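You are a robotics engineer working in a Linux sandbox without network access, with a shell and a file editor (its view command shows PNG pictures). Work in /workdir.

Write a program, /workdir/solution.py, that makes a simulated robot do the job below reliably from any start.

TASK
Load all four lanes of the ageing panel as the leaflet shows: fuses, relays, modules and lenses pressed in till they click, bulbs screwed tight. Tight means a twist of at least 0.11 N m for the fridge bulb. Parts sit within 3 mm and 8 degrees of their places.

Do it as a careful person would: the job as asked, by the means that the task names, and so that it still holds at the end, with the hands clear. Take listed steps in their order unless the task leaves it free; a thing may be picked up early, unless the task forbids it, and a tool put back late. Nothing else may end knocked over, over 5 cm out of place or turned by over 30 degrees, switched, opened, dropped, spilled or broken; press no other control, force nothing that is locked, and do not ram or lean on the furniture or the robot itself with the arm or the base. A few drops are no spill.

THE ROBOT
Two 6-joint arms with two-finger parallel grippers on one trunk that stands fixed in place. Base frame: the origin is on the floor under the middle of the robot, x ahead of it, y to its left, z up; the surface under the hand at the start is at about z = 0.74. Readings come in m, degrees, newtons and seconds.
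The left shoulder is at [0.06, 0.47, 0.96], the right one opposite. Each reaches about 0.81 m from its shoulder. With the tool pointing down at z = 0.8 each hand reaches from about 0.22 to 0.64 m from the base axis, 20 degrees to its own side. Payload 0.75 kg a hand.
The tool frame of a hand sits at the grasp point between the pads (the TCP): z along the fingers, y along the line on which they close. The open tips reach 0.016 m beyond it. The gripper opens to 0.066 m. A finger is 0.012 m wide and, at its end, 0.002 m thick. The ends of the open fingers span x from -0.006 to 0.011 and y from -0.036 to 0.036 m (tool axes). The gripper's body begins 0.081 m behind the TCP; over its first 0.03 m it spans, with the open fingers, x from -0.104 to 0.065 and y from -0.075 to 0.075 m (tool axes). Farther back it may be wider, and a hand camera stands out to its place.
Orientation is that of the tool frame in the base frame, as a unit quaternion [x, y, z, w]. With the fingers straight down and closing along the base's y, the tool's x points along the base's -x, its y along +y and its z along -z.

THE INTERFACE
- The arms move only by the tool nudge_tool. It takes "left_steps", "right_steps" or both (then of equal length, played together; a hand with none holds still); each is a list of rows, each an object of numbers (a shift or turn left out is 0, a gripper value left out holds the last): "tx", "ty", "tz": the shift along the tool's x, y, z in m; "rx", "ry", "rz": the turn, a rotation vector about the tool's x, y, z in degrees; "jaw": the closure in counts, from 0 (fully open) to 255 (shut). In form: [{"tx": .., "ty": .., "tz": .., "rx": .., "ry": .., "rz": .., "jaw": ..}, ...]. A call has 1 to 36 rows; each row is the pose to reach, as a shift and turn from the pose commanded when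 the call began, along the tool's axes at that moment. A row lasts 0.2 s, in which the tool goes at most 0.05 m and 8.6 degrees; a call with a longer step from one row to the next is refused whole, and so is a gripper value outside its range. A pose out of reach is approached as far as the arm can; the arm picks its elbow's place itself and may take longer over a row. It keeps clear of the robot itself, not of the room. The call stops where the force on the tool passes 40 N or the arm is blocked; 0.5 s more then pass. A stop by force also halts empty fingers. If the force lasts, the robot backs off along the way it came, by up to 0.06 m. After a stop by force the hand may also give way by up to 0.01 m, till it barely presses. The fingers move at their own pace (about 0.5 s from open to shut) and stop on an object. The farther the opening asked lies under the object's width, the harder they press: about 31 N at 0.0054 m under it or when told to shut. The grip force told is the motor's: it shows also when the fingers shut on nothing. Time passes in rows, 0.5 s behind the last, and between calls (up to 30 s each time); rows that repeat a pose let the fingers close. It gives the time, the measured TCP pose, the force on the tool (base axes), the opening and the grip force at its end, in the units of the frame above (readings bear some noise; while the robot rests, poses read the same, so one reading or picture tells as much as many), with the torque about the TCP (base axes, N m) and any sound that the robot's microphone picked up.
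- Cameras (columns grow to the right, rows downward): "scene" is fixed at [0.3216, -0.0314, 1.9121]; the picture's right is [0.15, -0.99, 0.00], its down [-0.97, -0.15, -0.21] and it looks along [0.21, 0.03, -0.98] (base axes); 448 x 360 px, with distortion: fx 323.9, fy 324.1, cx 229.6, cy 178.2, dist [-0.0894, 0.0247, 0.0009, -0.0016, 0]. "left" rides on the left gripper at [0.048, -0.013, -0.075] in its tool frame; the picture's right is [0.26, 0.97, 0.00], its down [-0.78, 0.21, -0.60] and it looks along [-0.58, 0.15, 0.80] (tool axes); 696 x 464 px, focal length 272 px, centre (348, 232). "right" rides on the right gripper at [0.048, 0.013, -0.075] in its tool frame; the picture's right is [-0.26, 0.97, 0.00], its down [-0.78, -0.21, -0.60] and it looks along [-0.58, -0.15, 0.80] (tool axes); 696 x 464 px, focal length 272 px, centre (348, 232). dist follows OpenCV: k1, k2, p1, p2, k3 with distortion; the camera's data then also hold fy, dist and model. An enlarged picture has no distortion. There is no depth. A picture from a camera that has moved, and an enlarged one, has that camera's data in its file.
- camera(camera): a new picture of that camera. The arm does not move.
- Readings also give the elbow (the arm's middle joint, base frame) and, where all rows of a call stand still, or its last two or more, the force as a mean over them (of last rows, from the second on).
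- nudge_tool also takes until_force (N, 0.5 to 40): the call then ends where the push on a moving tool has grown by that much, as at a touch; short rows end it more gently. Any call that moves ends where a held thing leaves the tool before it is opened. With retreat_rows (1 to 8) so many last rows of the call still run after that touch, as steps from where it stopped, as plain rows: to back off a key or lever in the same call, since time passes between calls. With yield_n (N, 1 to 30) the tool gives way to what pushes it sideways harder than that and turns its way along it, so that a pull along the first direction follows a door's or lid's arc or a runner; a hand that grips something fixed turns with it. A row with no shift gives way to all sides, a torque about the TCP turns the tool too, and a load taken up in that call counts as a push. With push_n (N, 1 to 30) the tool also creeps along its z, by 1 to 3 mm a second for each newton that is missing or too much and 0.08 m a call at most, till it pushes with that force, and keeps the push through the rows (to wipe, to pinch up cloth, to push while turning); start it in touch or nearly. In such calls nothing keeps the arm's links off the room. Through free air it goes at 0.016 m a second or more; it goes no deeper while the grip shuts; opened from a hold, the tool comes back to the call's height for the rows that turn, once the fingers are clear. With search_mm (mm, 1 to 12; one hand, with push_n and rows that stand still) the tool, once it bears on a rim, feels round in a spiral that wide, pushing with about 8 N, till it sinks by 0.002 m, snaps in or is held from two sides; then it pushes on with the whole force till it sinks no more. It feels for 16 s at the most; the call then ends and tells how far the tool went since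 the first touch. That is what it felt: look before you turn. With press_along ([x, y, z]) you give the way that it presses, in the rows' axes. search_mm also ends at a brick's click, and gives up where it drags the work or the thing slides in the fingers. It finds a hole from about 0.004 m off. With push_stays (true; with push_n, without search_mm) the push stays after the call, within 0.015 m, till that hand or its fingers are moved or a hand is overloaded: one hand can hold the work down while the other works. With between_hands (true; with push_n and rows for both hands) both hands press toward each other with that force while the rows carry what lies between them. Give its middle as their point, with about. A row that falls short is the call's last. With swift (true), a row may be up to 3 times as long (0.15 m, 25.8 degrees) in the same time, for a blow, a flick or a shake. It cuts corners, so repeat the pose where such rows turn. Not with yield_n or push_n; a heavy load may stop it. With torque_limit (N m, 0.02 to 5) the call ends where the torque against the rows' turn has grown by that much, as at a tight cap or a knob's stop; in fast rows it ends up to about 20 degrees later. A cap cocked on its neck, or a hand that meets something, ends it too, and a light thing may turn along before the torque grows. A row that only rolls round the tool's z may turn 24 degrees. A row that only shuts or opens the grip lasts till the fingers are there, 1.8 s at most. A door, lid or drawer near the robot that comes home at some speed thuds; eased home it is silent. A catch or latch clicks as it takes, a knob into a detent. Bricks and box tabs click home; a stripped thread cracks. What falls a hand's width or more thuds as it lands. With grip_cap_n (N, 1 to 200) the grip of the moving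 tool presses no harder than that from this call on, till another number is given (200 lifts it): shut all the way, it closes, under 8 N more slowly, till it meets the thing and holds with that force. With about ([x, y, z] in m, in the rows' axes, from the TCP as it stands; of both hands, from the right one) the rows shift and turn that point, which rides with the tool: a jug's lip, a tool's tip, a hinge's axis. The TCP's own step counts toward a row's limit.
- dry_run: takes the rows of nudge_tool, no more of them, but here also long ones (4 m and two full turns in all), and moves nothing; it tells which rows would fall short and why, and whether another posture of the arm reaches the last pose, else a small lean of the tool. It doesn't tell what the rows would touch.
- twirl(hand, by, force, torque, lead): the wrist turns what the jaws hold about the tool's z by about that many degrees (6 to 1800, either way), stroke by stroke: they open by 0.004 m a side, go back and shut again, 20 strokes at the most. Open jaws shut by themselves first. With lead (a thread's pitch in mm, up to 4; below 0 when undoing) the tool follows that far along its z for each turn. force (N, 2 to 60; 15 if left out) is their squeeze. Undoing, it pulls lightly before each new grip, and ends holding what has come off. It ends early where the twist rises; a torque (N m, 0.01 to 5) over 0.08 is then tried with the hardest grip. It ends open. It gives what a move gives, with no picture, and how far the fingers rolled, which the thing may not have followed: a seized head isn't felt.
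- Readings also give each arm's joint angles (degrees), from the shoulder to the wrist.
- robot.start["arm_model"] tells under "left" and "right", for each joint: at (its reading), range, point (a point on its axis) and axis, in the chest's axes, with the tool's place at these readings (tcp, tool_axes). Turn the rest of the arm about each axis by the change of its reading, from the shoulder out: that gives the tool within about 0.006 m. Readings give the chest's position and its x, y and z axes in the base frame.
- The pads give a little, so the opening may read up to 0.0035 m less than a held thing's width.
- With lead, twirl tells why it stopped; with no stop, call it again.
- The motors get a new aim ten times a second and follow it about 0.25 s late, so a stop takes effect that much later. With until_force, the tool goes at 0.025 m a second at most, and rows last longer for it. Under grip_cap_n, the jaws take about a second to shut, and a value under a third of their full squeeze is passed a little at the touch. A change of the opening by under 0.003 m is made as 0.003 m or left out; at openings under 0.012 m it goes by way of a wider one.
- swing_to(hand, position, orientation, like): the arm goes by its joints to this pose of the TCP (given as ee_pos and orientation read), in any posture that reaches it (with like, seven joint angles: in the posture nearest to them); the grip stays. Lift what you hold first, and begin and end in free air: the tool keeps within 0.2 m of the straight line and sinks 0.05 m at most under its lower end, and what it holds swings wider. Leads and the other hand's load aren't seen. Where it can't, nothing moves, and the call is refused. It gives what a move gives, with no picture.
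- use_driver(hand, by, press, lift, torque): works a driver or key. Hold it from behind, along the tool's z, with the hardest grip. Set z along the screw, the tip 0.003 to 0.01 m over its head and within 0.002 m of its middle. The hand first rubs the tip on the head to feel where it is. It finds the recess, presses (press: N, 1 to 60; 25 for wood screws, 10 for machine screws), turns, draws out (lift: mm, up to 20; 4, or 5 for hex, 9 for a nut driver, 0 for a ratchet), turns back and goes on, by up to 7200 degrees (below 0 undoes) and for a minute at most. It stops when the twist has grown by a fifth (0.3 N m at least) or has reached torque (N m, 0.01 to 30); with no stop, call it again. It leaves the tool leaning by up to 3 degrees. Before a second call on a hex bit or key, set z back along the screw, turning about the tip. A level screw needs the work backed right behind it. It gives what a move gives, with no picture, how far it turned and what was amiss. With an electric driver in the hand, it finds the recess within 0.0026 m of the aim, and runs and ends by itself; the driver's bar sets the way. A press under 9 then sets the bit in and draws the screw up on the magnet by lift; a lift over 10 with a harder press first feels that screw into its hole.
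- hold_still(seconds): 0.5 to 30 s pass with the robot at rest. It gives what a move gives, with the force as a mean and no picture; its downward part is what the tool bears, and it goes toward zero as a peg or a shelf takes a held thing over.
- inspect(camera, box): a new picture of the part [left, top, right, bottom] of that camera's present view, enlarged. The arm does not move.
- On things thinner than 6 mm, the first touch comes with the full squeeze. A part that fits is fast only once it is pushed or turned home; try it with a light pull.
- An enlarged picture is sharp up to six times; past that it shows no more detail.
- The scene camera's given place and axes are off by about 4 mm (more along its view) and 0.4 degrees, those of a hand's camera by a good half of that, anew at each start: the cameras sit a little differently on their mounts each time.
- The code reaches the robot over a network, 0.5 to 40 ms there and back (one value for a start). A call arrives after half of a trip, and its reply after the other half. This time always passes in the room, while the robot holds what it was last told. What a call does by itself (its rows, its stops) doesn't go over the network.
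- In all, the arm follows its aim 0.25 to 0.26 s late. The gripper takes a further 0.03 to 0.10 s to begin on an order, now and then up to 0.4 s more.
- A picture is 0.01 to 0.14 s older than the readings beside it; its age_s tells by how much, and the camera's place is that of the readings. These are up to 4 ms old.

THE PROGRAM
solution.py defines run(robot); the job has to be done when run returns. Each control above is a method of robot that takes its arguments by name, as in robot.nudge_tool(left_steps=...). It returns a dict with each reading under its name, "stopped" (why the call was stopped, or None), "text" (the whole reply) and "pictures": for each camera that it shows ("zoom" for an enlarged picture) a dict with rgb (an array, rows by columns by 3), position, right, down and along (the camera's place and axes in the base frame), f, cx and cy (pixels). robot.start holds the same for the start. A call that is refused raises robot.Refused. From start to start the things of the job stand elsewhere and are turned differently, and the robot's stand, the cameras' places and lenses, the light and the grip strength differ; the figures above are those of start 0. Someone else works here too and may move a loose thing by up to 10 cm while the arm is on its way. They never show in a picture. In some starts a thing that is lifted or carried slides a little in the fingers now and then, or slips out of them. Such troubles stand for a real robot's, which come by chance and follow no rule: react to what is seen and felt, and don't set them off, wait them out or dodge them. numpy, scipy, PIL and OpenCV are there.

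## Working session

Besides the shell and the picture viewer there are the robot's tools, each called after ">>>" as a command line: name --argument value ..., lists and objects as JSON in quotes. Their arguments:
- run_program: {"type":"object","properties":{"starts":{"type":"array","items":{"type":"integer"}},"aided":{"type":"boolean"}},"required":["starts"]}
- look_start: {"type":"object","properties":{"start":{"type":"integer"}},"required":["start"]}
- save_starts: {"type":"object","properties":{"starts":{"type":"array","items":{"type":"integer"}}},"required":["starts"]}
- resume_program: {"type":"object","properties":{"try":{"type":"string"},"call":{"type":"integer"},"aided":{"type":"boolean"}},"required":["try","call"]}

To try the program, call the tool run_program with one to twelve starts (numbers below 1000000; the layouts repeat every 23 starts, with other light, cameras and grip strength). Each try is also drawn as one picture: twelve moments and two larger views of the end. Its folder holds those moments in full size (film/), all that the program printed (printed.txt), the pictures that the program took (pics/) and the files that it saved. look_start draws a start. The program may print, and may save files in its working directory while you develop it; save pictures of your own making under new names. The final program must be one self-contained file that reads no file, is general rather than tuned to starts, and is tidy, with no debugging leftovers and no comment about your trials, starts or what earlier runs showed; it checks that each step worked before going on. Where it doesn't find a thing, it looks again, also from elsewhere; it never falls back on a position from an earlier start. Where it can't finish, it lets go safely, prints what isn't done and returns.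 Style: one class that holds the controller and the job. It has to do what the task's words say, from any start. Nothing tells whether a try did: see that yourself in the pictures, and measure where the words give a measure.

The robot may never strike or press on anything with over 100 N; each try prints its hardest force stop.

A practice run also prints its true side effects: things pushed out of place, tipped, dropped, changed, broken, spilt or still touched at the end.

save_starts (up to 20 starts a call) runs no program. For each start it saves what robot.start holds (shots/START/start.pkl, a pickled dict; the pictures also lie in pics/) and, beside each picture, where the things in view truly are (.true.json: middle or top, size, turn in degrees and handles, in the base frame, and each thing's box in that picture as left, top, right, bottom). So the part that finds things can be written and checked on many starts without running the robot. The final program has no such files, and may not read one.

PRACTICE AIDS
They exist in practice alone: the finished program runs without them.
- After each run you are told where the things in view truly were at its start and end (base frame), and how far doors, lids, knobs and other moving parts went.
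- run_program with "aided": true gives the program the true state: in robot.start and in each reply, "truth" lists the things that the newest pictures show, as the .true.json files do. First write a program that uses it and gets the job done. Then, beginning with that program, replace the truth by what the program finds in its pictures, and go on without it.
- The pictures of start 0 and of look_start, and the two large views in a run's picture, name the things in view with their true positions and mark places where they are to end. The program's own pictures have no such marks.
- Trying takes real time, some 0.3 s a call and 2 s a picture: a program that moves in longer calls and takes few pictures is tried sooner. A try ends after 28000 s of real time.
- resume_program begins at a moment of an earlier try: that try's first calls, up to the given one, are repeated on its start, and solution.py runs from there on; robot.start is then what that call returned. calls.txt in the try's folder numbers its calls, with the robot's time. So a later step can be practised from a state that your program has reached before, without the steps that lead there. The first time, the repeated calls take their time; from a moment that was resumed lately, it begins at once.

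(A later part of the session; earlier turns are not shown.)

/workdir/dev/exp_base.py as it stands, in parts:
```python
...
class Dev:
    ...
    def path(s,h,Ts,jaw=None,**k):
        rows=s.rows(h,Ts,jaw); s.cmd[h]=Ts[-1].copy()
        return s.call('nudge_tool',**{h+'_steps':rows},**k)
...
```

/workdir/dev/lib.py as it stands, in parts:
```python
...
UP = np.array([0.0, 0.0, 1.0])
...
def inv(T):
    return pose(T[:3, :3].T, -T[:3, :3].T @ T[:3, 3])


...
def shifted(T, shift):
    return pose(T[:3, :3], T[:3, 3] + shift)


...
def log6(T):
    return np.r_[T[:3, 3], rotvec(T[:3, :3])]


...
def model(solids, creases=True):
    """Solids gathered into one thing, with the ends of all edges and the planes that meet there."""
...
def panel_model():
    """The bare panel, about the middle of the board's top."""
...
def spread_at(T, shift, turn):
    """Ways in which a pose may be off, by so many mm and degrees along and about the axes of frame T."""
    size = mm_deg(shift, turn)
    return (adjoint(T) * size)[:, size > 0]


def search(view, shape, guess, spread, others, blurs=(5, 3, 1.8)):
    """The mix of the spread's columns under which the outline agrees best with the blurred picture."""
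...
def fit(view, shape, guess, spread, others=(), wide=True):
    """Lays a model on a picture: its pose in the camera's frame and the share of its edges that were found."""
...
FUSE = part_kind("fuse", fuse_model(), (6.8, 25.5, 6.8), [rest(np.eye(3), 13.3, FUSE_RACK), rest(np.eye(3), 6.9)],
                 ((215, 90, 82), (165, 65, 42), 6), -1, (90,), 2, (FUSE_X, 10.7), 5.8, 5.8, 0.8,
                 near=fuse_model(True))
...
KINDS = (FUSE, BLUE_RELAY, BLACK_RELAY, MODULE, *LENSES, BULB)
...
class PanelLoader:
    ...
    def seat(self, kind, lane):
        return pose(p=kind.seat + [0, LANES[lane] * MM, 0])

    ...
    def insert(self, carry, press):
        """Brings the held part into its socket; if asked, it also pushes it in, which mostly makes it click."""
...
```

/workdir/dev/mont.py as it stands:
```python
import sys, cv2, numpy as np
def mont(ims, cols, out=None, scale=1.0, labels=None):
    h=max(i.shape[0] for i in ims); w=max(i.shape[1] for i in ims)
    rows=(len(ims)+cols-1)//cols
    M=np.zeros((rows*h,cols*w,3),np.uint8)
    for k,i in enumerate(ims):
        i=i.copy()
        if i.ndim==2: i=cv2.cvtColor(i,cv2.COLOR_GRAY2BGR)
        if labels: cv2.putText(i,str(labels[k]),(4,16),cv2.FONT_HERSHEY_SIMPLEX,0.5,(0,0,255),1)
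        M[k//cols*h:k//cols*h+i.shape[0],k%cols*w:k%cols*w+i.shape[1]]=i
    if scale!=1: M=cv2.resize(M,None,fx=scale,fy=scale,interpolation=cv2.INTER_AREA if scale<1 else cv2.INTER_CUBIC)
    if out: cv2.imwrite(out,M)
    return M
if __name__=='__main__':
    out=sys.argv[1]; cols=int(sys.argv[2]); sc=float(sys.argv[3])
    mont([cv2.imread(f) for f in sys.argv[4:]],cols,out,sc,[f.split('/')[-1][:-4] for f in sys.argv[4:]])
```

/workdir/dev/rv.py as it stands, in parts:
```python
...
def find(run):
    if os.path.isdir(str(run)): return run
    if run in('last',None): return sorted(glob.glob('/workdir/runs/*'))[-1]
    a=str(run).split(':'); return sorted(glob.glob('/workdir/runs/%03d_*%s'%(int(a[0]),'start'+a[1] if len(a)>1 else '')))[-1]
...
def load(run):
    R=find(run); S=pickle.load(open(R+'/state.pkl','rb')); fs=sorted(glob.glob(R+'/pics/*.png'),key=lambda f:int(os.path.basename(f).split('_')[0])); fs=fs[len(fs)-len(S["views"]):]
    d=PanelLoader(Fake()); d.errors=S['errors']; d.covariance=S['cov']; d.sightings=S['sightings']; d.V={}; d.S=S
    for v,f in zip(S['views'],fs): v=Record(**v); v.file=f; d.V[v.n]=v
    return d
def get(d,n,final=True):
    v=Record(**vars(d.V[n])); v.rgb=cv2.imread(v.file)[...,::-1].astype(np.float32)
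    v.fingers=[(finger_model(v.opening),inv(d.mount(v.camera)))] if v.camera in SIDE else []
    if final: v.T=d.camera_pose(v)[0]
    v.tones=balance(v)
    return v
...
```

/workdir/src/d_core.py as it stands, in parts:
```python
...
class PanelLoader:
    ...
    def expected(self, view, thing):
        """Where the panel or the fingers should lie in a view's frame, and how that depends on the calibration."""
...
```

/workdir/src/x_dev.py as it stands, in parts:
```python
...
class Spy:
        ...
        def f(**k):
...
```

```bash
cd /workdir; cat > dev/odd.py <<'E'
import sys,subprocess,re,glob
run=sys.argv[1]; W=int(sys.argv[2]) if len(sys.argv)>2 else 260
for d in sorted(glob.glob('/workdir/runs/%03d_start*'%int(run)),key=lambda d:int(d.split('start')[-1])):
    st=d.split('start')[-1]
    if len(sys.argv)>3 and st not in sys.argv[3:]: continue
    out=subprocess.run(['python3','/workdir/dev/brief.py',run+':'+st,'0','999','5000'],capture_output=True,text=True).stdout.split('\n')
    txt='\n'.join(out); print('--- start',st,'snaps',txt.count('SNAP'),'carries',len(re.findall(r'#\d+ [lr] c',txt)),'pops',txt.count('POP'),'thud',txt.count('THUD'),'slip',txt.count('SLIP'),open(d+'/printed.txt').read().strip()[-120:].replace('\n','; '))
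    head=''
    for l in out:
        if l.startswith('=='): head=l[3:]; continue
        l=re.sub(r' f\((0\.[89]\d|1\.00),[^)]*\)','',l).strip()
        strokes=l.count(' z')
        if re.search('TROUBLE|THUD|POP|SLIP|FSTOP|none|LEANT|REACH|CRACK| f\(|h\(',l) or l.count('[')>3 or l.count(' H(')>1 or strokes>22:
            print('  ',head,l if len(l)<W else l[:W*2//3]+' ... '+l[-W//3:])
E
python3 dev/odd.py 39
```

```text
--- start 6 snaps 7 carries 16 pops 0 thud 0 slip 0 0.035)) + 2;                             ~~~~^~~~~~~; TypeError: unsupported operand type(s) for -: 'NoneType' and 'float'
   fuse 1 #166 r c3.9 90/40>1 90/40: [-0.2 -0.9 6.4] [-0.2 1.0 6.5] [-0.2 1.1 6.5] [-0.1 0.9 6.3] [-0.2 0.9 6.5] [-0.2 0.2 6.4] SNAP p12:6.5 H(0.93|-0.0 -0.3 -0.1|0 -1 0)
   fuse 0 #217 l c4.2 11/35>0 -90/35: [0.0 0.4 6.2] p12:4.2 p20:0.6 NOTE tilt 5.4 [1.0 -0.8 8.8] [-0.0 0.6 6.2] [0.0 -1.2 6.5] SNAP p12:7.2 H(0.87|0.1 -0.5 -0.3|-1 0 -0)
   black relay 1 #342 r c3.3 92/35>1 -0/35: [0.6 -0.0 8.0] p12:4.1 p20:1.1 H(0.96|0.9 -0.2 3.0|2 2 -1) p12:1.9 SNAP p19:4.0 H(0.98|-0.2 0.9 0.2|1 -4 -0)
   blue relay 0 #390 l c8.1 -0/50>0 -0/50: [-0.0 -0.1 8.5] p12:0.4 [-0.9 -0.3 8.1] p12:0.9 p20:1.3 H(0.66|1.1 -0.0 0.3|-1 8 -0) p12:7.3 p19:7.0 p24:7.1 H(0.67|0.4 0.0 0.7|-2 8 -1) p12:6.2 p ... 0.0 0.0 1.3|-1 10 -1) p12:9.0 p19:9.0 p24:8.9 H(0.63|0.7 -0.1 0.6|-1 6 -0) TROUBLE home
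   blue relay 0 #451 l c9.9 -0/54>0 -0/60: f(0.61,0.46) TROUBLE pick
   blue relay 0 #484 l c9.8 -0/54>0 -0/60: f(0.66,0.48) h(0.78|-6,1,-2|0,-25,2)
--- start 7 snaps 16 carries 31 pops 0 thud 0 slip 0 
   fuse 3 #59 l c13.2 9/35>0 -90/35: h(0.98|0,-1,-2|5,0,0) [0.1 -0.3 6.3]
   fuse 3 #81 r c3.8 90/35>3 90/35: [0.1 -0.3 5.9] p12:2.7 p20:3.2 NOTE tilt -5.4 h(0.94|0,1,-1|-9,0,1) h(0.93|-0,0,-1|-5,-0,1) [0.6 1.4 6.8] p12:3.1 p20:3.3 NOTE tilt -5.4 h(0.86|-0, ... 3|-0.0 -0.2 3.1|5 1 -0) p12:2.0 p19:2.4 p24:2.6 H(0.92|0.1 -0.8 3.1|5 1 0) TROUBLE home
   fuse 3 #256 r c0.9 91/15>3 91/10: h(0.75|-0,0,-3|37,1,-1) h(0.90|0,1,-3|13,0,0) [-1.0 2.0 6.5] [-0.8 -0.5 7.2] p12:7.8 p20:4.7 h(0.97|-1,1,8|-13,-1,-1) NOTE tilt -6.4 h(0.97|0,-0,0 ...  NOTE tilt 0.8 H(0.98|-0.1 -0.3 1.5|1 1 -0) SNAP p12:2.4 H(0.98|-0.1 -0.3 -0.3|-1 0 -0)
   blue relay 3 #510 r c1.5 89/20>3 91/20: h(0.89|0,-0,-10|-4,0,-0) [0.1 0.1 7.2] p12:3.9 p20:3.1 SNAP H(0.99|-0.9 -1.0 1.6|1 1 0)
   black relay 2 #534 r c4.2 73/45>2 91/45: [0.3 1.3 7.4] [0.0 -1.8 8.1] [-0.3 -1.1 8.1] [-1.0 -0.8 8.6] p12:1.1 p20:2.5 H(0.75|-0.8 -1.9 9.2|-15 -1 -1) p12:4.0 p19:5.7 p24:5.9 H(0.84|-0.8 -1.4 8.9|-8 2 0) SNAP p12:7.0 H(0.95|-1.3 -0.3 0.6|5 -1 0)
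   black relay 1 #600 l c10.7 -67/15>None -0/15: f(0.14,0.06) TROUBLE pick
   black relay 1 #642 r c3.2 89/35>1 1/35: [0.0 0.1 8.3] p12:5.2 p20:2.4 H(0.92|-0.3 -0.2 2.1|4 -0 -3) p12:1.5 SNAP p19:2.3 H(0.99|0.3 0.2 -0.7|3 -3 1)
   clear lens 2 #821 r c3.0 1/25>2 1/25: [-0.4 -0.6 2.5] p12:2.6 p20:0.3 H(1.00|-0.4 -0.6 0.0|0 -0 0) TROUBLE lens
   orange lens 1 #846 r c3.5 -19/35>1 1/35: h(0.93|-0,-0,-3|-0,2,0) [-0.3 0.6 5.4] [-0.3 -0.7 4.4] [-0.5 -1.1 5.5] [-0.4 0.5 5.8] [-0.6 0.5 5.7] [-0.4 -0.6 4.3] [-1.3 0.5 5.9] [0.5 0.3 5.7] [-0.6 -0.5 3.2] p12:2.0 SNAP p20:1.6 H(0.99|-0.2 -0.0 0.5|0 -1 -0)
   clear lens 0 #926 r c3.7 1/30>0 1/30: [-0.8 -0.5 5.5] [0.1 -1.4 4.7] [-1.1 -1.5 5.0] [-0.6 -0.6 4.3] [-0.4 -0.3 3.6] p12:2.6 SNAP p20:1.4 H(1.00|-0.1 0.1 0.3|-0 -0 -0)
   bulb 1 #1266 r c6.2 45/50>1 15/50: [-0.2 -0.9 11.9] stroke right 35 [65. 10.] z8.18/0.1 z7.8/0.12 z7.38/0.1 z6.93/0.1 z6.5/0.07 z6.07/0.1 z5.65/0.1 z5.27/0.08 z4.62/0.06 z4.32/0.08 ... 6/0.06 z0.86/0.06 z0.44/0.07 z0.06/0.21 z-0.18/0.22 z-0.17/0.24 z-0.12/0.28 z-0.19/0.28
--- start 8 snaps 16 carries 29 pops 0 thud 0 slip 0 
   fuse 3 #67 r c4.1 90/40>3 90/40: [0.2 1.1 5.5] [0.1 -0.3 5.7] p12:4.1 p20:0.5 NOTE tilt -5.4 [0.1 0.5 5.6] p12:2.9 p20:1.5 NOTE tilt -4.8 [0.1 1.6 5.7] p12:3.2 p20:0.7 NOTE tilt -2 ... :0.5 NOTE tilt -1.1 H(0.87|0.0 0.6 1.7|-2 1 0) SNAP p12:2.1 H(0.92|-0.0 0.1 0.4|-0 1 0)
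   black relay 2 #292 r c4.7 85/45>2 90/45: [0.1 -1.0 7.6] p12:5.2 p20:2.6 H(0.90|-0.9 -1.0 2.0|1 1 0) SNAP p12:1.6 H(0.93|-0.6 -0.1 0.5|5 2 1)
   black relay 1 #340 r c3.3 89/35>1 0/35: [-1.9 1.1 8.5] [-0.2 0.8 7.0] p12:3.3 p20:0.4 H(0.92|1.3 0.1 2.8|0 2 -1) p12:0.7 SNAP p19:4.3 H(0.92|1.2 0.3 -1.5|2 -0 0)
   clear lens 0 #582 r c4.0 -30/35>0 -0/35: h(0.99|-3,0,0|1,-2,0) [0.4 1.2 5.5] [-0.7 -0.2 2.2] p12:0.7 SNAP p20:1.1 H(1.00|-0.1 0.2 0.3|0 -0 -1)
   bulb 3 #635 r c6.4 45/50>3 75/50: f(0.79,0.76) [-0.2 -1.0 8.5] stroke right 25 [ 70. -20.] z8.18/0.09 z7.39/0.11 z6.86/0.12 z6.07/0.1 z5.44/0.08 z4.6/0.08 z3.96/0.12 z3.41/0.11 z2. ... /0.08 z0.48/0.24 z-0.21/0.19 z-0.15/0.2 z-0.23/0.26 z-0.27/0.18 z-0.27/0.22 z-0.25/0.34
   bulb 1 #885 r c6.4 45/50>1 15/50: h(0.78|3,0,-1|1,-4,-0) [-0.5 -0.0 8.1] stroke right 40 [70. 0.] z8.09/0.16 z7.51/0.16 z7.0/0.17 z6.45/0.14 z5.9/0.18 z5.37/0.18 z4.85/0.2 z4.24/0. ...  z3.09/0.11 z2.64/0.18 z2.1/0.13 z1.55/0.19 z1.0/0.12 z0.43/0.23 z-0.1/0.38 z-0.32/0.43
   bulb 0 #994 l c5.8 15/45>0 -45/45: [0.1 -0.8 9.8] stroke left 50 [-15. -65.] z7.94/0.13 z7.72/0.13 z7.3/0.14 z6.88/0.13 z6.5/0.13 z6.09/0.1 z5.68/0.15 z5.31/0.14 z4.95/0.19 z4.55/0 ... 2.13/0.16 z1.7/0.18 z1.37/0.17 z0.91/0.16 z0.51/0.12 z0.04/0.19 z-0.21/0.37 z-0.52/0.37
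--- start 9 snaps 16 carries 30 pops 0 thud 0 slip 0 
   black relay 2 #256 r c2.0 -0/20>2 -0/20: [-0.8 -1.1 8.5] p12:5.5 p20:1.2 H(0.89|0.5 0.0 1.3|6 0 1) p12:0.4 SNAP p19:2.3 H(0.98|0.6 -0.3 -2.1|2 -3 1)
   orange lens 3 #443 r c4.8 45/35>3 -0/35: f(0.27,0.13) TROUBLE pick
   bulb 0 #981 l c5.8 -45/45>0 -45/45: [-0.2 -0.1 9.9] stroke left 50 [-15. -65.] z8.35/0.18 z7.93/0.22 z7.6/0.18 z7.15/0.18 z6.8/0.18 z6.36/0.17 z5.97/0.22 z5.52/0.16 z4.79/0.18 z4.3 ... .01/0.19 z1.6/0.19 z1.17/0.18 z0.84/0.17 z0.35/0.15 z-0.01/0.24 z-0.34/0.42 z-0.51/0.39
--- start 10 snaps 14 carries 26 pops 0 thud 0 slip 0 Not done: black relay in lane 2; Not done: orange lens in lane 4
   black relay 2 #270 r c2.2 101/30>2 90/30: [0.4 0.8 6.7] p12:3.7 p20:2.0 H(0.82|-1.0 -1.1 5.0|-1 1 1) SNAP p12:3.9 H(0.93|-0.3 -0.9 1.3|1 5 1)
   black relay 1 #302 none
   black relay 1 #327 none
   black relay 1 #327 none
   orange lens 3 #416 r c2.4 7/15>3 -0/15: [-0.1 -0.3 0.8] p12:1.0 p20:0.2 H(1.00|0.4 0.6 0.5|-0 0 -0) TROUBLE lens
   clear lens 2 #440 r c2.4 0/15>2 -0/15: [0.5 1.2 5.0] [-0.5 1.0 5.1] [0.1 0.9 5.0] [-0.4 -0.2 2.1] SNAP p12:2.1 H(1.00|-0.1 0.0 0.4|-0 -0 -0)
   orange lens 3 #522 none
   orange lens 3 #522 none
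   bulb 2 #658 r c6.2 44/49>2 -0/50: h(0.82|3,-0,-0|0,-4,-0) [-0.3 0.1 8.0] stroke right 35 [ 75. -15.] z8.02/0.12 z7.47/0.15 z6.89/0.15 z6.07/0.09 z5.34/0.15 z4.68/0.08 z3.92/0.15 z3.23/0.12 z2.55/0.12 z1.68/0.13 z0.97/0.12 z0.45/0.31 z-0.33/0.31
   bulb 1 #769 r c6.2 44/49>1 15/50: h(0.78|3,0,-1|0,-4,0) [-0.5 -0.2 8.0] stroke right 40 [75. 0.] z8.37/0.11 z7.67/0.13 z7.06/-0.13 z6.38/0.14 z5.88/0.09 z5.29/0.08 z4.68/0.16 z4.03 ... 0.57/0.2 z0.0/0.21 z-0.14/0.19 z-0.1/0.1 z-0.12/0.27 z-0.14/0.22 z-0.13/0.26 z-0.1/0.28
   bulb 0 #911 l c5.9 15/45>0 -45/45: [-0.7 0.5 9.7] stroke left 50 [-15. -65.] z7.96/0.2 z7.58/0.17 z7.12/0.16 z6.77/0.22 z6.33/0.21 z5.98/0.17 z5.58/0.18 z5.2/0.19 z4.88/0.16 z4.35/ ... z1.96/0.16 z1.35/0.2 z0.86/0.18 z0.8/0.17 z0.22/0.24 z-0.3/0.35 z-0.15/0.29 z-0.08/0.38
--- start 11 snaps 16 carries 28 pops 0 thud 0 slip 0 
   fuse 3 #73 r c4.8 90/40>3 90/40: [0.1 -0.2 6.1] p12:1.8 p20:2.6 NOTE tilt -5.4 [0.2 0.4 5.8] p12:1.7 p20:1.9 NOTE tilt -5.2 [0.2 0.9 6.0] p12:2.1 p20:0.8 NOTE tilt -2.6 [0.2 1.8 6. ... 0.2 NOTE tilt -1.5 H(0.85|0.1 1.0 1.9|-2 1 -0) SNAP p12:2.7 H(0.94|0.0 0.3 0.2|-0 -1 0)
   black relay 1 #361 r c5.1 60/40>1 90/40: h(0.92|-0,-1,1|-5,-0,-1) [0.7 0.9 6.4] p12:1.6 p20:3.5 H(0.93|-0.7 -1.9 2.8|-3 2 1) SNAP p12:0.8 H(0.98|-0.4 -1.0 1.8|-1 4 1)
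   clear lens 0 #587 r c3.9 -19/35>0 0/35: h(0.85|-3,-0,1|0,1,0) [-1.5 -0.2 4.9] [-1.2 0.6 5.0] [-0.7 -0.1 2.1] p12:0.4 SNAP p20:1.1 H(1.00|-0.1 0.2 0.3|-0 -0 -1)
   bulb 2 #772 r c6.6 45/49>2 0/50: [1.2 0.2 13.6] [0.3 0.6 12.7] [1.3 0.3 13.8] [1.3 0.8 13.8] [-0.1 0.0 7.9] stroke right 35 [ 75. -15.] z8.28/0.16 z7.59/0.14 z6.78/0.1 z6.16/0.15 z ...  z4.72/0.14 z3.96/0.11 z3.29/0.18 z2.58/0.11 z1.9/0.1 z1.25/0.15 z0.48/0.39 z-0.15/0.39
   bulb 1 #913 r c6.5 45/50>1 15/50: [-0.5 0.0 7.9] stroke right 35 [60. 15.] z8.26/0.08 z7.82/0.11 z7.53/0.07 z7.24/0.1 z6.88/0.08 z6.53/0.09 z6.13/0.12 z5.83/0.07 z5.4/0.12 z5.1/0.0 ... z1.84/0.12 z1.46/0.1 z1.15/0.12 z0.77/0.06 z0.47/0.15 z0.14/0.34 z-0.18/0.12 z-0.16/0.3
   bulb 0 #1085 l c5.6 -60/45>0 -45/45: f(0.78,0.78) [-0.2 -0.5 9.4] stroke left 50 [-15. -65.] z8.38/0.2 z7.93/0.16 z7.51/0.15 z7.12/0.16 z6.75/0.2 z6.37/0.2 z5.83/0.2 z5.43/0.16 z5. ... 1.96/0.22 z1.59/0.14 z1.18/0.19 z0.45/0.14 z0.4/0.25 z-0.04/0.5 z-0.05/0.25 z-0.02/0.48
--- start 12 snaps 16 carries 28 pops 0 thud 0 slip 0 Not done: bulb in lane 1
   black relay 2 #258 r c3.0 59/35>2 90/35: [0.0 0.2 6.4] p12:3.5 p20:1.9 H(0.91|-1.0 -1.7 2.9|-2 2 0) SNAP p12:2.1 H(0.83|-0.4 -0.5 0.7|4 4 1)
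   black relay 1 #305 r c3.3 89/35>1 -0/35: [-2.7 0.7 9.1] h(0.90|1,-0,-1|-0,-4,1) [-2.4 -0.2 8.2] [0.8 -0.0 7.3] p12:3.7 p20:2.6 H(0.89|0.7 0.1 1.3|6 4 -0) SNAP p12:1.1 H(0.93|1.4 -0.5 -1.1|2 4 -0)
   orange lens 3 #464 r c2.5 -6/20>3 -0/20: [0.8 0.3 5.7] [0.8 0.6 5.7] [-0.5 -0.6 1.5] p12:1.3 p20:-0.0 H(1.00|-0.7 -0.4 0.6|-0 -0 -0) TROUBLE lens
   bulb 2 #728 r c6.3 44/50>2 -0/50: h(0.81|2,-0,-0|-1,-5,-0) [-0.3 0.0 8.0] stroke right 35 [ 75. -15.] z8.18/0.18 z7.5/0.15 z6.91/0.23 z6.12/0.21 z5.36/0.22 z4.75/0.19 z4.07/0.2 z3.33/0.18 z2.6/0.05 z1.86/0.26 z1.11/0.13 z0.52/0.37 z-0.24/0.36
   bulb 0 #961 none
   bulb 0 #961 none
   bulb 0 #961 none
--- start 13 snaps 15 carries 32 pops 0 thud 0 slip 0 Not done: fuse in lane 1
   fuse 3 #69 r c4.0 90/40>3 90/40: [0.1 -0.6 5.9] p12:2.8 p20:1.9 NOTE tilt -5.3 h(0.88|-0,1,-2|-13,-0,0) h(0.89|0,1,-4|-11,-1,-1) [0.7 2.1 3.1] p12:3.5 p20:0.6 NOTE tilt -13.0 [0.1  ... 0) [-3.8 -2.9 1.5] p12:24.3 p20:7.8 h(0.00|-0,0,0|0,-0,0) NOTE tilt -7.5 TROUBLE insert
   fuse 1 #409 r c3.9 90/41>1 90/40: [-0.2 0.8 6.5] p12:5.2 p20:0.9 h(0.94|0,1,1|7,0,-1) NOTE tilt 5.8 [-0.1 -0.4 6.2] SNAP p12:6.5 H(0.94|-0.1 -0.9 0.3|0 2 0)
   fuse 0 #443 none
   fuse 0 #443 none
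   fuse 0 #443 none
   black relay 1 #524 r c4.3 71/40>1 90/40: [-0.4 0.7 6.8] p12:3.6 p20:3.4 H(0.98|-1.3 -0.1 0.8|3 -1 1) p12:0.5 SNAP p19:0.8 H(0.94|-1.5 -0.9 1.5|2 -1 1)
   orange lens 3 #692 r c2.4 38/15>3 0/15: [-0.6 -0.7 1.2] p12:1.1 p20:0.3 H(1.00|-0.6 -0.5 0.4|0 0 -0) TROUBLE lens
   clear lens 2 #712 r c2.4 -24/15>2 0/15: [1.5 0.4 5.0] [-0.5 1.2 5.1] [-0.2 -0.5 2.7] p12:3.0 p20:0.2 H(1.00|-0.7 -0.6 0.2|-0 -0 -0) TROUBLE lens
   bulb 3 #847 l c18.0 -0/45>0 -45/45: f(0.75,0.76) [-0.0 -0.4 7.8]
   bulb 0 #1230 l c5.8 -60/45>0 -45/45: f(0.74,0.72) [1.2 -1.4 13.7] [0.3 -0.5 7.6] stroke left 50 [-15. -65.] z8.1/0.11 z7.61/0.14 z7.2/0.09 z6.79/0.12 z6.4/0.12 z5.94/0.12 z5.54/0.1 ... .05/0.11 z1.61/0.13 z1.12/0.16 z0.89/0.17 z0.42/0.14 z0.03/0.18 z-0.23/0.38 z-0.54/0.43
--- start 14 snaps 16 carries 28 pops 0 thud 0 slip 0 
   fuse 3 #67 r c4.7 90/40>3 90/40: [0.1 1.1 5.7] [0.1 0.9 5.7] [0.1 -0.2 5.5] p12:3.5 p20:0.8 NOTE tilt -1.2 H(0.94|0.1 0.2 1.4|-2 -1 0) SNAP p12:1.9 H(0.91|0.1 0.2 0.2|0 -0 0)
   black relay 2 #256 r c4.9 84/45>2 90/45: f(0.76,0.66) [-0.4 -2.1 8.3] [0.2 0.8 6.5] p12:2.7 p20:3.0 H(0.91|-0.9 -1.3 2.3|2 2 1) p12:1.4 SNAP p19:1.6 H(0.91|0.4 0.5 -0.3|6 0 1)
   black relay 1 #317 r c3.7 30/35>1 0/35: [-0.7 0.3 7.3] p12:3.5 p20:1.3 H(0.92|0.9 -0.7 1.9|3 1 -2) p12:0.3 SNAP p19:2.6 H(0.97|1.2 0.2 -1.9|2 -1 1)
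   module 0 #440 r c4.8 94/30>0 90/30: [1.1 0.5 5.4] p12:2.0 p20:2.2 H(1.00|0.1 -0.4 2.0|1 -0 -1) SNAP p12:1.5 H(0.99|-0.1 -0.3 0.7|1 0 -0)
   clear lens 0 #540 r c4.3 34/30>0 0/30: h(0.98|-3,0,1|1,-2,0) [-0.8 -0.6 3.8] [-0.6 -0.3 3.4] SNAP p12:3.4 H(1.00|-0.1 0.2 0.2|-0 -0 -1)
   bulb 2 #727 r c7.0 45/50>2 0/50: h(0.82|3,-0,-1|0,-3,-0) [-0.6 -0.0 8.1] stroke right 35 [ 75. -15.] z8.19/0.13 z7.38/0.16 z6.72/0.17 z6.06/0.16 z5.39/0.17 z4.62/0.19 z3.97/0.23 z3.23/0.14 z2.5/0.19 z2.11/0.14 z1.15/0.16 z0.45/0.33 z-0.13/0.44
   bulb 1 #848 r c7.0 45/50>1 15/50: [-0.5 0.0 8.0] stroke right 35 [55. 15.] z8.16/0.11 z7.8/0.11 z7.46/0.1 z7.25/0.09 z6.93/0.11 z6.58/0.13 z6.36/0.1 z5.96/0.13 z5.68/0.08 z5.37/0.1 ... z1.88/0.11 z1.65/0.12 z1.26/0.06 z0.99/0.1 z0.67/0.09 z0.41/0.13 z0.08/0.28 z-0.19/0.27
   bulb 0 #1038 l c6.1 30/50>0 -45/50: [1.1 -0.1 13.9] [-0.8 0.5 9.4] stroke left 55 [-15. -65.] z8.41/0.17 z7.96/0.16 z7.54/0.18 z7.18/0.14 z6.81/0.15 z6.3/0.18 z6.1/0.18 z5.72/0.23  ... .78/0.14 z1.38/0.17 z1.06/0.17 z0.65/0.17 z0.29/0.34 z-0.1/0.28 z-0.07/0.31 z-0.09/0.34
--- start 15 snaps 15 carries 27 pops 0 thud 0 slip 0 Not done: blue relay in lane 1
   black relay 2 #244 r c2.0 78/25>2 89/25: [-0.8 -1.6 9.4] [-0.8 -1.1 7.6] [-0.6 -1.2 7.6] [-1.0 -1.1 7.7] p12:5.5 SNAP p20:2.3 H(0.87|-0.8 0.2 -0.3|1 1 -0)
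   black relay 1 #315 r c3.1 90/35>1 -1/35: [-1.1 0.7 7.9] p12:2.3 p20:3.9 H(0.82|0.1 0.5 1.9|4 0 -2) p12:1.1 SNAP p19:3.0 H(0.97|1.5 0.3 -1.9|2 -1 1)
   blue relay 0 #346 none
   blue relay 0 #346 none
   blue relay 0 #346 none
   bulb 2 #682 r c6.1 30/49>2 -1/50: h(0.79|2,-0,0|0,-4,-0) [-0.3 0.0 8.0] stroke right 30 [ 75. -15.] z8.19/0.1 z7.41/0.09 z6.68/0.1 z6.01/0.09 z5.41/0.12 z4.57/0.09 z3.92/0.1 z3.29/0.05 z2.47/0.1 z1.79/0.09 z1.06/0.1 z0.21/0.35 z-0.4/0.4
   bulb 1 #797 r c6.2 44/48>1 14/50: f(0.79,0.79) [-0.3 0.0 8.0] stroke right 40 [75. 0.] z8.18/0.1 z7.48/0.13 z6.97/0.17 z6.39/0.17 z5.73/0.14 z5.19/0.13 z4.6/0.14 z4.02/0.12 z3.37/0 ... 2.83/0.13 z2.17/0.17 z1.62/0.15 z1.02/0.12 z0.58/0.19 z0.01/0.35 z-0.27/0.2 z-0.19/0.43
   bulb 0 #915 l c6.1 -60/50>0 -31/50: [-0.1 0.1 10.0] stroke left 50 [-20. -65.] z8.42/0.13 z8.11/0.18 z7.58/0.12 z7.33/0.13 z6.65/0.11 z6.71/0.12 z5.82/0.15 z5.98/0.1 z5.17/0.16 z5. ... 73/0.13 z0.36/0.33 z0.01/0.24 z-0.03/0.19 z0.05/0.27 z0.01/0.18 z-0.03/0.24 z-0.03/0.29
--- start 16 snaps 16 carries 28 pops 0 thud 0 slip 0 
   fuse 2 #107 r c3.0 90/35>2 90/35: [-0.1 0.8 6.3] p12:5.0 p20:1.4 h(0.94|0,1,1|8,1,-1) NOTE tilt 6.0 h(0.91|-0,-0,0|4,-0,1) [-0.1 -0.7 6.8] SNAP p12:6.8 H(0.92|0.1 -0.3 -0.3|1 1 0)
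   blue relay 3 #203 r c5.4 83/45>3 90/45: [0.6 -0.7 8.5] p12:2.4 p20:5.2 H(0.97|0.3 3.1 3.2|-18 0 0) TROUBLE home
   blue relay 3 #228 r c1.8 90/12>3 90/30: h(0.95|-0,0,2|7,1,-1) [0.2 0.6 6.3] p12:3.2 SNAP p20:3.3 H(0.97|-0.8 -0.8 1.9|-4 1 0)
   black relay 2 #252 r c2.6 56/35>2 90/35: h(0.88|0,0,0|4,-3,0) h(0.92|-0,-0,-6|-2,0,-0) h(0.99|-0,-0,1|-4,0,0) [0.3 1.0 6.7] p12:3.6 SNAP p20:4.1 H(0.94|-1.0 -0.9 1.6|-1 1 0)
   clear lens 0 #521 r c4.3 104/25>0 90/25: [0.6 -0.1 5.2] [0.8 -0.4 5.4] [0.3 -1.1 5.3] [0.9 0.3 5.5] [-0.5 -0.2 3.3] p12:2.6 SNAP p20:1.7 H(0.98|-0.1 0.1 -0.1|-0 0 0)
   bulb 2 #693 r c5.8 44/45>2 -0/45: h(0.85|1,-0,0|-1,-5,0) [-1.2 0.4 8.8] stroke right 30 [ 75. -15.] z7.81/0.13 z7.09/0.16 z6.4/0.11 z5.68/0.09 z4.99/0.13 z4.25/0.09 z3.43/0.07 z2.73/-0.0 z2.05/0.1 z1.38/0.14 z0.62/0.11 z0.2/0.31 z-0.41/0.35
   bulb 0 #911 l c5.7 -45/45>0 -45/45: [1.0 -1.4 15.0] [-0.4 0.3 9.4] stroke left 50 [-15. -65.] z8.15/0.18 z7.79/0.2 z7.58/0.18 z7.09/0.18 z6.7/0.22 z6.19/0.18 z5.74/0.18 z5.44/0.14  ... 7 z2.02/0.19 z1.49/0.14 z1.2/0.2 z0.82/0.2 z0.52/0.22 z0.06/0.3 z-0.12/0.39 z-0.11/0.37
--- start 19 snaps 16 carries 30 pops 0 thud 0 slip 0 
   black relay 2 #243 r c2.0 0/20>2 0/20: h(0.95|-1,0,1|-0,-4,0) [-1.1 1.3 7.6] h(0.97|1,-1,-1|-1,5,-1) [1.0 0.4 6.4] p12:3.8 SNAP p20:3.5 H(0.96|1.0 0.6 -1.0|3 5 1)
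   black relay 1 #278 r c5.4 89/45>1 90/45: h(0.98|1,1,-3|-8,0,-3) [0.6 1.4 4.2] p12:3.4 p20:2.5 H(0.95|-0.3 -1.2 3.0|5 -2 1) p12:0.8 p19:2.3 p24:2.6 H(0.99|0.7 0.4 0.1|9 -0 -0) p12:0.5 SNAP p19:1.2 H(0.97|0.5 -0.2 0.2|5 -0 -1)
   orange lens 3 #427 r c2.4 -37/15>3 0/15: [0.8 -1.3 5.1] [-0.1 1.0 5.4] [0.5 0.1 5.0] [-0.4 -0.5 2.5] p12:2.5 p20:0.2 H(1.00|-0.4 -0.5 0.3|-0 0 -0) TROUBLE lens
   clear lens 2 #476 r c2.4 36/15>2 0/15: [-0.5 -0.5 2.4] p12:2.8 p20:0.1 H(1.00|-0.5 -0.5 0.1|0 0 0) TROUBLE lens
   clear lens 0 #520 r c3.7 0/30>0 0/30: [0.8 -0.8 5.8] [0.4 -0.5 5.2] [1.2 1.8 5.6] [-0.2 -0.1 1.7] p12:0.7 SNAP p20:1.6 H(1.00|0.0 0.1 -0.2|-0 -1 -1)
   bulb 3 #644 r c6.2 30/50>3 75/50: h(0.81|0,1,0|4,-1,1) [-0.2 -0.7 8.4] stroke right 25 [ 70. -20.] z8.51/0.08 z7.88/0.04 z7.08/0.05 z6.5/0.02 z5.69/0.07 z4.97/0.05 z4.16/0.07 z3.52/0.09 z2.9/0.09 z2.11/0.06 z1.41/0.09 z0.69/0.41 z0.01/0.4
   bulb 2 #757 r c6.3 45/49>2 0/50: h(0.83|-0,-0,1|3,-5,0) [-0.9 0.2 8.5] stroke right 35 [ 75. -15.] z8.24/0.19 z7.46/0.09 z6.74/0.07 z6.06/0.16 z5.41/0.12 z4.48/0.11 z3.8/0.15 z3.12/0.13 z2.46/0.15 z1.77/0.13 z1.1/0.12 z0.32/0.29 z-0.32/0.36
   bulb 1 #854 l c18.0 15/45>0 -45/45: h(0.82|2,0,-0|-1,5,-0) h(0.84|1,-1,1|-4,-5,0) [-0.6 0.3 8.3]
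   bulb 1 #874 r c6.2 30/50>1 15/50: f(0.79,0.79) [-0.3 0.1 8.0] stroke right 40 [75. 0.] z8.16/0.09 z7.65/0.15 z6.97/0.17 z6.45/0.16 z5.78/0.1 z5.26/0.09 z4.73/0.11 z4.05/0.12 z3.53/0.15 z2.92/0.13 z2.34/0.04 z1.77/0.1 z1.23/0.12 z0.57/0.16 z0.04/0.31 z-0.11/0.29
   bulb 0 #989 l c5.7 -45/45>0 -45/45: [-0.6 0.3 8.4] stroke left 50 [-15. -65.] z7.95/0.22 z7.52/0.19 z7.14/0.21 z6.79/0.19 z6.37/0.15 z6.01/0.17 z5.56/0.19 z5.17/0.17 z4.77/0.16 z4. ... 2.02/0.16 z1.63/0.18 z1.2/0.16 z0.78/0.17 z0.43/0.02 z0.04/0.18 z-0.34/0.39 z-0.56/0.35/workdir/dev/odd.py:13: SyntaxWarning: invalid escape sequence '\('
  if re.search('TROUBLE|THUD|POP|SLIP|FSTOP|none|LEANT|REACH|CRACK| f\(|h\(',l) or l.count('[')>3 or l.count(' H(')>1 or strokes>22:
```

```bash
cd /workdir; sed -i "s/re.search('TROUBLE/re.search(r'TROUBLE/" dev/odd.py; cat > dev/t31.py <<'E'
import sys; sys.path.insert(0,'/workdir/dev')
from rv import *
for st in (10,12,15):
    R=find('39:%d'%st); f=sorted(glob.glob(R+'/state_*.pkl'))[0]; S=pickle.load(open(f,'rb'))
    print(st,f[-8:],[(KINDS[p['kind']].name[:7],*(p['T'][:2,3]*1e3).round().astype(int).tolist()) for p in S['parts']])
E
python3 dev/t31.py; grep -n "PLAN\|=====" runs/039_start12/dev.txt | tail -12 | cut -c1-200
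```

```text
10 0059.pkl [('clear l', 583, -381), ('bulb', 631, 292), ('bulb', 643, 238), ('bulb', 655, 182), ('orange ', 642, -456), ('clear l', 665, -343), ('black r', 368, 61), ('bulb', 663, 122), ('module', 432, -323), ('blue re', 400, 244), ('blue re', 460, 271), ('module', 513, -420), ('module', 433, -405), ('module', 524, -322), ('fuse', 545, 283), ('fuse', 546, 227), ('fuse', 547, 169), ('fuse', 545, 351)]
12 0059.pkl [('bulb', 637, 279), ('bulb', 653, 224), ('clear l', 656, -321), ('clear l', 569, -340), ('bulb', 670, 169), ('orange ', 670, -498), ('blue re', 429, 233), ('orange ', 584, -467), ('blue re', 416, 169), ('module', 414, -485), ('black r', 365, 135), ('module', 507, -396), ('black r', 495, 168), ('module', 442, -336), ('fuse', 562, 117), ('fuse', 561, 177), ('fuse', 559, 234), ('fuse', 558, 291), ('module', 391, -406)]
15 0059.pkl [('orange ', 573, -533), ('bulb', 669, 115), ('bulb', 662, 173), ('bulb', 649, 288), ('bulb', 657, 231), ('clear l', 619, -405), ('clear l', 623, -301), ('orange ', 714, -472), ('black r', 378, 34), ('black r', 426, 167), ('module', 454, -384), ('module', 504, -314), ('blue re', 597, 254), ('fuse', 535, 267), ('fuse', 535, 151), ('fuse', 535, 211), ('module', 453, -457), ('fuse', 536, 325), ('module', 368, -319)]
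1089:   ===== bulb 2
1090:PLAN bulb left cost 18.4 from [0.653 0.224 0.776] yaw 15 lean 50 q [32, 54, 70, -66, 41, 100] to 0 [0.612 0.001 0.807] yaw -45 lean 50 q [38, 59, 51, 15, 22, -14]
1126:PLAN bulb right cost 6.3 from [0.611 0.002 0.807] yaw 44 lean 50 q [40, 60, 51, 12, 20, -13] to 2 [ 0.611 -0.139  0.799] yaw -0 lean 50 q [41, 49, 75, -68, 32, 94]
1265:   ===== bulb 1
1266:PLAN bulb left cost 18.4 from [0.637 0.279 0.776] yaw -60 lean 50 q [6, 50, 79, 70, 43, -102] to 0 [0.612 0.001 0.807] yaw -45 lean 50 q [38, 59, 51, 15, 22, -14]
1300:PLAN bulb right cost 6.3 from [0.612 0.001 0.807] yaw 45 lean 50 q [40, 60, 50, 12, 20, -13] to 1 [ 0.611 -0.069  0.799] yaw 15 lean 50 q [43, 53, 65, -58, 25, 75]
1473:   ===== bulb 0
1474:PLAN none
1475:   ===== bulb 0
1476:PLAN none
1477:   ===== bulb 0
1478:PLAN none
```

```bash
cd /workdir; awk '/===== fuse 3/{f=1} /===== fuse 2/{f=0} f' runs/039_start11/dev.txt | grep -E "PLAN|off|pressed|NOTE|held|home|sight" | sed -E 's/ +/ /g' | cut -c1-170 | sed -n 7,60p
```

```text
 sight 70 panel ('0.65 584', array([ 0.33, 0. , 0.27, -0.14, -0.01, 0.05]))
 held fuse 0.93 0.90 [-0.13 0.2 0.11 -0.04 0.16 -0.16] at [520.6 9.4 783. ] [([0.522, 0.006, 0.783], -90.0, 9)]
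 off [ 1.15 1.08 7.74 0.31 0.18 -0.15]
PLAN fuse right cost 4.8 from [0.521 0.01 0.783] yaw 90 lean 40 q [36, 62, 48, 40, 53, -78] to 3 [ 0.52 -0.201 0.775] yaw 90 lean 40 q [16, 44, 86, 51, 52, -112]
 sight 76 panel ('0.83 751', array([-0.4 , 0.53, 0.15, 0.17, -0.04, -0.19]))
 held fuse 0.95 0.91 [-0.06 1.19 0.18 -0.04 -0.07 0.29] at [519.5 11.7 782.1] [([0.521, 0.007, 0.782], -90.0, 14)]
 sight 86 panel ('0.69 618', array([-0.47, 0.76, 0.41, -0.09, -0.1 , 0.05]))
 held fuse 0.95 0.91 [-0.01 -0.03 0.05 -0.14 0.1 -0.19] at [ 522.3 -203.9 795.2] [([0.522, -0.209, 0.794], -90.0, 15)]
 sight 88 panel ('0.62 557', array([-0.29, 0.83, 0.07, -0.06, -0.12, 0.09]))
 held fuse 0.93 0.87 [ 0.09 0.74 -0.23 0.27 -0.07 -0. ] at [ 520.3 -201.5 783.4] [([0.52, -0.207, 0.783], -90.0, 14)]
 sight 94 panel ('0.62 554', array([-0.28, 0.61, 0.13, -0.08, -0.11, 0.05]))
 held fuse 0.92 0.88 [ 0.03 -0.01 0.01 0.03 -0.1 0.1 ] at [ 521.9 -201. 781.8] [([0.521, -0.206, 0.781], -90.0, 15)]
 off [ 0.15 -0.16 6.11 -0.08 -0.38 0.34]
 pressed 12 [ 0.13 0.16 -1.76 -0.41 -0.13 0.56]
 pressed 20 [-0.14 0.08 -2.58 -1.42 -0.69 1.03]
 sight 97 panel ('0.59 528', array([-0.4 , 0.45, -0.19, 0.01, -0.06, -0.02]))
 held fuse 0.92 0.90 [ 0.22 0.85 0.12 -3.55 0.08 -0.74] at [ 522.1 -200. 777.5] [([0.521, -0.206, 0.777], -90.0, 16)]
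 NOTE tilt -5.4
 sight 100 panel ('0.59 535', array([-0.15, 0.24, 0.06, 0.08, -0.01, 0.01]))
 held fuse 0.89 0.85 [-0.11 -0.38 0.18 -0.07 0.07 -0.17] at [ 521.7 -200.1 777.5] [([0.521, -0.206, 0.777], -90.0, 15)]
 sight 102 panel ('0.63 569', array([-0.13, 0.24, 0.14, 0.02, -0.05, -0.02]))
 held fuse 0.87 0.85 [ 0.07 0.31 -0.17 -0.87 -0.15 0.11] at [ 522.5 -200.4 787.2] [([0.521, -0.206, 0.787], -90.0, 14)]
 sight 106 panel ('0.59 530', array([-0.02, 0.25, 0.11, 0. , -0.05, 0. ]))
 held fuse 0.93 0.89 [-0.08 -0.28 0.09 0.21 -0. 0.21] at [ 521.9 -200.5 781.3] [([0.521, -0.206, 0.781], -90.0, 14)]
 off [ 0.22 0.38 5.79 -0.6 0.02 0.33]
 pressed 12 [ 0.21 -0.03 -1.66 -0.41 0.12 0.31]
 pressed 20 [-0.19 0.53 -1.88 -1.26 -0.51 0.93]
 sight 109 panel ('0.57 514', array([-0.2 , 0.48, 0.02, -0. , -0. , -0.01]))
 held fuse 0.86 0.86 [ 0.15 0.77 -0.06 -2.93 -0. -0.72] at [ 522.2 -199.2 777.6] [([0.521, -0.205, 0.777], -90.0, 16)]
 NOTE tilt -5.2
 sight 112 panel ('0.58 520', array([-0.09, 0.25, 0.27, 0.03, 0.04, -0.04]))
 held fuse 0.90 0.83 [-0.11 -0.43 0.09 -0.26 0.31 0.15] at [ 521.9 -199.4 777.4] [([0.521, -0.205, 0.777], -90.0, 15)]
 sight 114 panel ('0.59 529', array([-0.08, 0.02, 0.25, 0. , -0.06, -0.04]))
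 held fuse 0.89 0.85 [ 0.02 0.22 -0.02 -0.13 -0.25 -0.03] at [ 522.5 -200.4 785.9] [([0.521, -0.207, 0.786], -90.0, 15)]
 sight 117 panel ('0.56 508', array([-0.29, 0.1 , 0.13, -0.03, -0.05, 0.01]))
 held fuse 0.96 0.86 [-0.09 -0.2 0.03 0.02 0.22 0.27] at [ 522.4 -199.9 781.4] [([0.521, -0.206, 0.781], -90.0, 15)]
 off [ 0.2 0.86 6.05 -0.56 -0.24 0.43]
 pressed 12 [-0.01 0.23 -2.11 -0.69 0.17 0.34]
 pressed 20 [-0.25 -0.05 -0.79 -1.3 0.19 0.43]
 sight 120 panel ('0.55 494', array([-0.12, 0.34, -0.01, -0.04, -0.02, 0.01]))
 held fuse 0.90 0.86 [ 0.15 0.21 0.02 -0.05 -0.11 0. ] at [ 522.3 -199.5 778.5] [([0.521, -0.206, 0.778], -89.0, 15)]
 NOTE tilt -2.6
 sight 123 panel ('0.54 483', array([ 0.05, 0.06, 0.05, -0.03, -0.02, 0.01]))
 held fuse 0.92 0.86 [-0.05 -0.05 0. -0.04 0.1 0.04] at [ 522.1 -199.4 778.2] [([0.521, -0.206, 0.778], -90.0, 14)]
 sight 125 panel ('0.58 519', array([ 0.24, 0.34, 0.2 , -0.07, -0.01, 0.02]))
 held fuse 0.90 0.78 [-0.06 0.04 -0.06 -0.48 -0.04 0.38] at [ 522. -200.1 784.4] [([0.521, -0.206, 0.784], -90.0, 15)]
 sight 130 panel ('0.56 501', array([-0.05, 0.09, 0.14, 0.05, -0.07, 0.06]))
 held fuse 0.89 0.85 [ 0. 0.15 -0.05 0.01 0.03 0.01] at [ 522.3 -198.9 781.3] [([0.521, -0.205, 0.781], -90.0, 15)]
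 off [ 0.25 1.82 6.06 -0.65 -0.07 0.54]
 pressed 12 [-0.06 -0.06 -3.2 -0.48 0.03 0.28]
 pressed 20 [-0.04 -0.1 -0.25 -0.97 0.24 0.36]
 sight 133 panel ('0.54 484', array([-0.19, 0.1 , -0.06, 0. , 0.02, 0.05]))
 held fuse 0.91 0.86 [ 0.04 -0.14 0.09 0.16 -0.09 -0.2 ] at [ 522.2 -199.2 778. ] [([0.521, -0.205, 0.778], -90.0, 15)]
 NOTE tilt -2.0
```

```bash
cd /workdir; cat dev/ov.py; python3 dev/ov.py 39:11 1 1.9 60,30,660,330 94 2>&1 | tail -3; grep -n "PLAN fuse right" -A30 runs/039_start11/dev.txt | grep -B3 "  off" | grep sight | cut -c1-40
```

```text
import sys; sys.path.insert(0,'/workdir/dev')
from rv import *
# ov.py run cols scale crop(x0,y0,x1,y1) calls: pictures with the fitted outlines
d=load(sys.argv[1]); cols=int(sys.argv[2]); sc=float(sys.argv[3]); c=[int(v) for v in sys.argv[4].split(',')]; ims=[]; ns=[]
for n in map(int,sys.argv[5:]):
    n=min(d.V,key=lambda k:abs(k-n-0.1)); v=get(d,n); im=draw(v,getattr(v,'fits',[])[-1:],sc); ns.append(n)
    ims.append(im[int(c[1]*sc):int(c[3]*sc),int(c[0]*sc):int(c[2]*sc)])
mont(ims,cols,'/workdir/v/a.png',1,ns)
288-   sight 196 panel ('0.76 686', arra
356-   sight 238 panel ('0.76 685', arra
```

View /workdir/v/a.png

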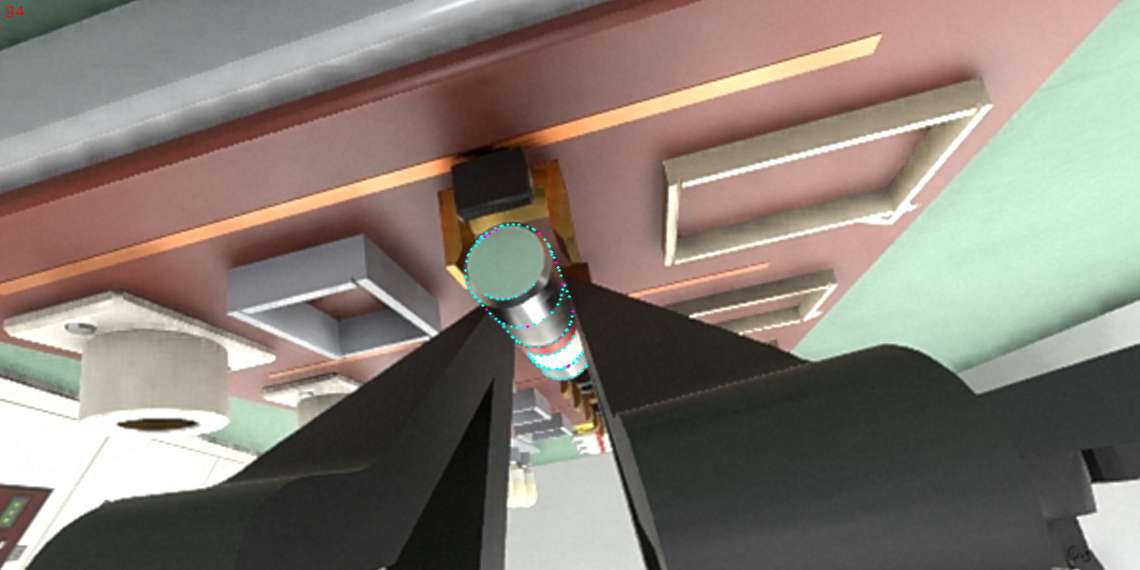

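```bash
cd /workdir; cat > dev/t32.py <<'E'
import sys,re; sys.path.insert(0,'/workdir/dev')
from rv import *
from multiprocessing import Pool
full=panel_model()
S=full.solids
variants={'full':(full,[]),'nobase':(model(S[:1]+S[2:]),[model(S[1:2])]),'sockets':(model(S[2:]),[model(S[:2])])}
def cases(run):
    R=find(run); L=open(R+'/dev.txt').read().split('\n'); out=[]; lane=None; cur=None
    for i,l in enumerate(L):
        l=l.strip()
        if l.startswith('====='):
            if 'fuse' not in l: break
            lane=int(l.split()[-1])
        if l.startswith('PLAN'): hand=l.split()[2]
        if l.startswith('sight'): n=int(l.split()[1])
        if l.startswith('off'):
            cur=dict(run=run,n=n,lane=lane,hand=hand,y=float(re.findall(r'-?\d+\.\d*',l)[1]),res=None); out.append(cur); pressed=False
        if cur and cur['res'] is None:
            if 'snap' in l: cur['res']='snap'
            if l.startswith('NOTE tilt'): cur['res']=float(l.split()[-1])
            if l.startswith('PLAN'): cur['res']='none'
    seen=set(); keep=[]
    for c in out:
        if c['res'] not in (None,'none') and sum(k['lane']==c['lane'] for k in keep)<3: keep.append(c)
    return keep
def work(run):
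    d=load(run); rows=[]
    for c in cases(run):
        v=get(d,c['n']); g,J=d.expected(v,'panel'); seat=d.seat(FUSE,c['lane'])
        sp=spread_at(g@seat,1.0,0.3); fuse=[(FUSE.shape,g@shifted(seat,0.006*UP))]
        T0=fit(v,full,g,sp,v.fingers+fuse).T
        r={}
        for k,(m,o) in variants.items():
            f=fit(v,m,T0,sp,v.fingers+fuse+[(x,T0) for x in o],wide=False); r[k]=(log6(inv(T0@seat)@f.T@seat)[1]*1e3,f.share)
        rows.append((c,r))
    return rows
if __name__=='__main__':
    runs=['39:%d'%s for s in (6,7,8,9,10,11,12,13,14,15,16,19)]+['37:%d'%s for s in range(6)]
    rows=sum(Pool(2).map(work,runs),[]); pickle.dump(rows,open('/workdir/dev/t32.pkl','wb'))
    for lane in (3,2,1,0):
        rr=[(c,r) for c,r in rows if c['lane']==lane]
        for k in variants:
            print(lane,k,'share %.2f'%np.mean([r[k][1] for c,r in rr]),' '.join('%.1f%s'%(y,s) for y,s in sorted((c['y']-(r[k][0]-r['full'][0]),'S' if c['res']=='snap' else 'o' if abs(c['res'])<3.5 else '-' if c['res']<0 else '+') for c,r in rr)))
E
sed -i 's/for v,f in zip(S\[.views.\],fs): v=Record/for v,f in zip(S["views"],fs): v=Record/' dev/rv.py; time python3 dev/t32.py
```

```text
multiprocessing.pool.RemoteTraceback: 
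"""
Traceback (most recent call last):
  File "/workdir/dev/t32.py", line 28, in work
    for c in cases(run):
             ~~~~~^^^^^
  File "/workdir/dev/t32.py", line 14, in cases
    if l.startswith('PLAN'): hand=l.split()[2]
                                  ~~~~~~~~~^^^
IndexError: list index out of range
"""

The above exception was the direct cause of the following exception:

Traceback (most recent call last):
  File "/workdir/dev/t32.py", line 39, in <module>
    rows=sum(Pool(2).map(work,runs),[]); pickle.dump(rows,open('/workdir/dev/t32.pkl','wb'))
             ~~~~~~~~~~~^^^^^^^^^^^
IndexError: list index out of range

real	0m31.462s
user	1m1.084s
sys	0m1.124s
```

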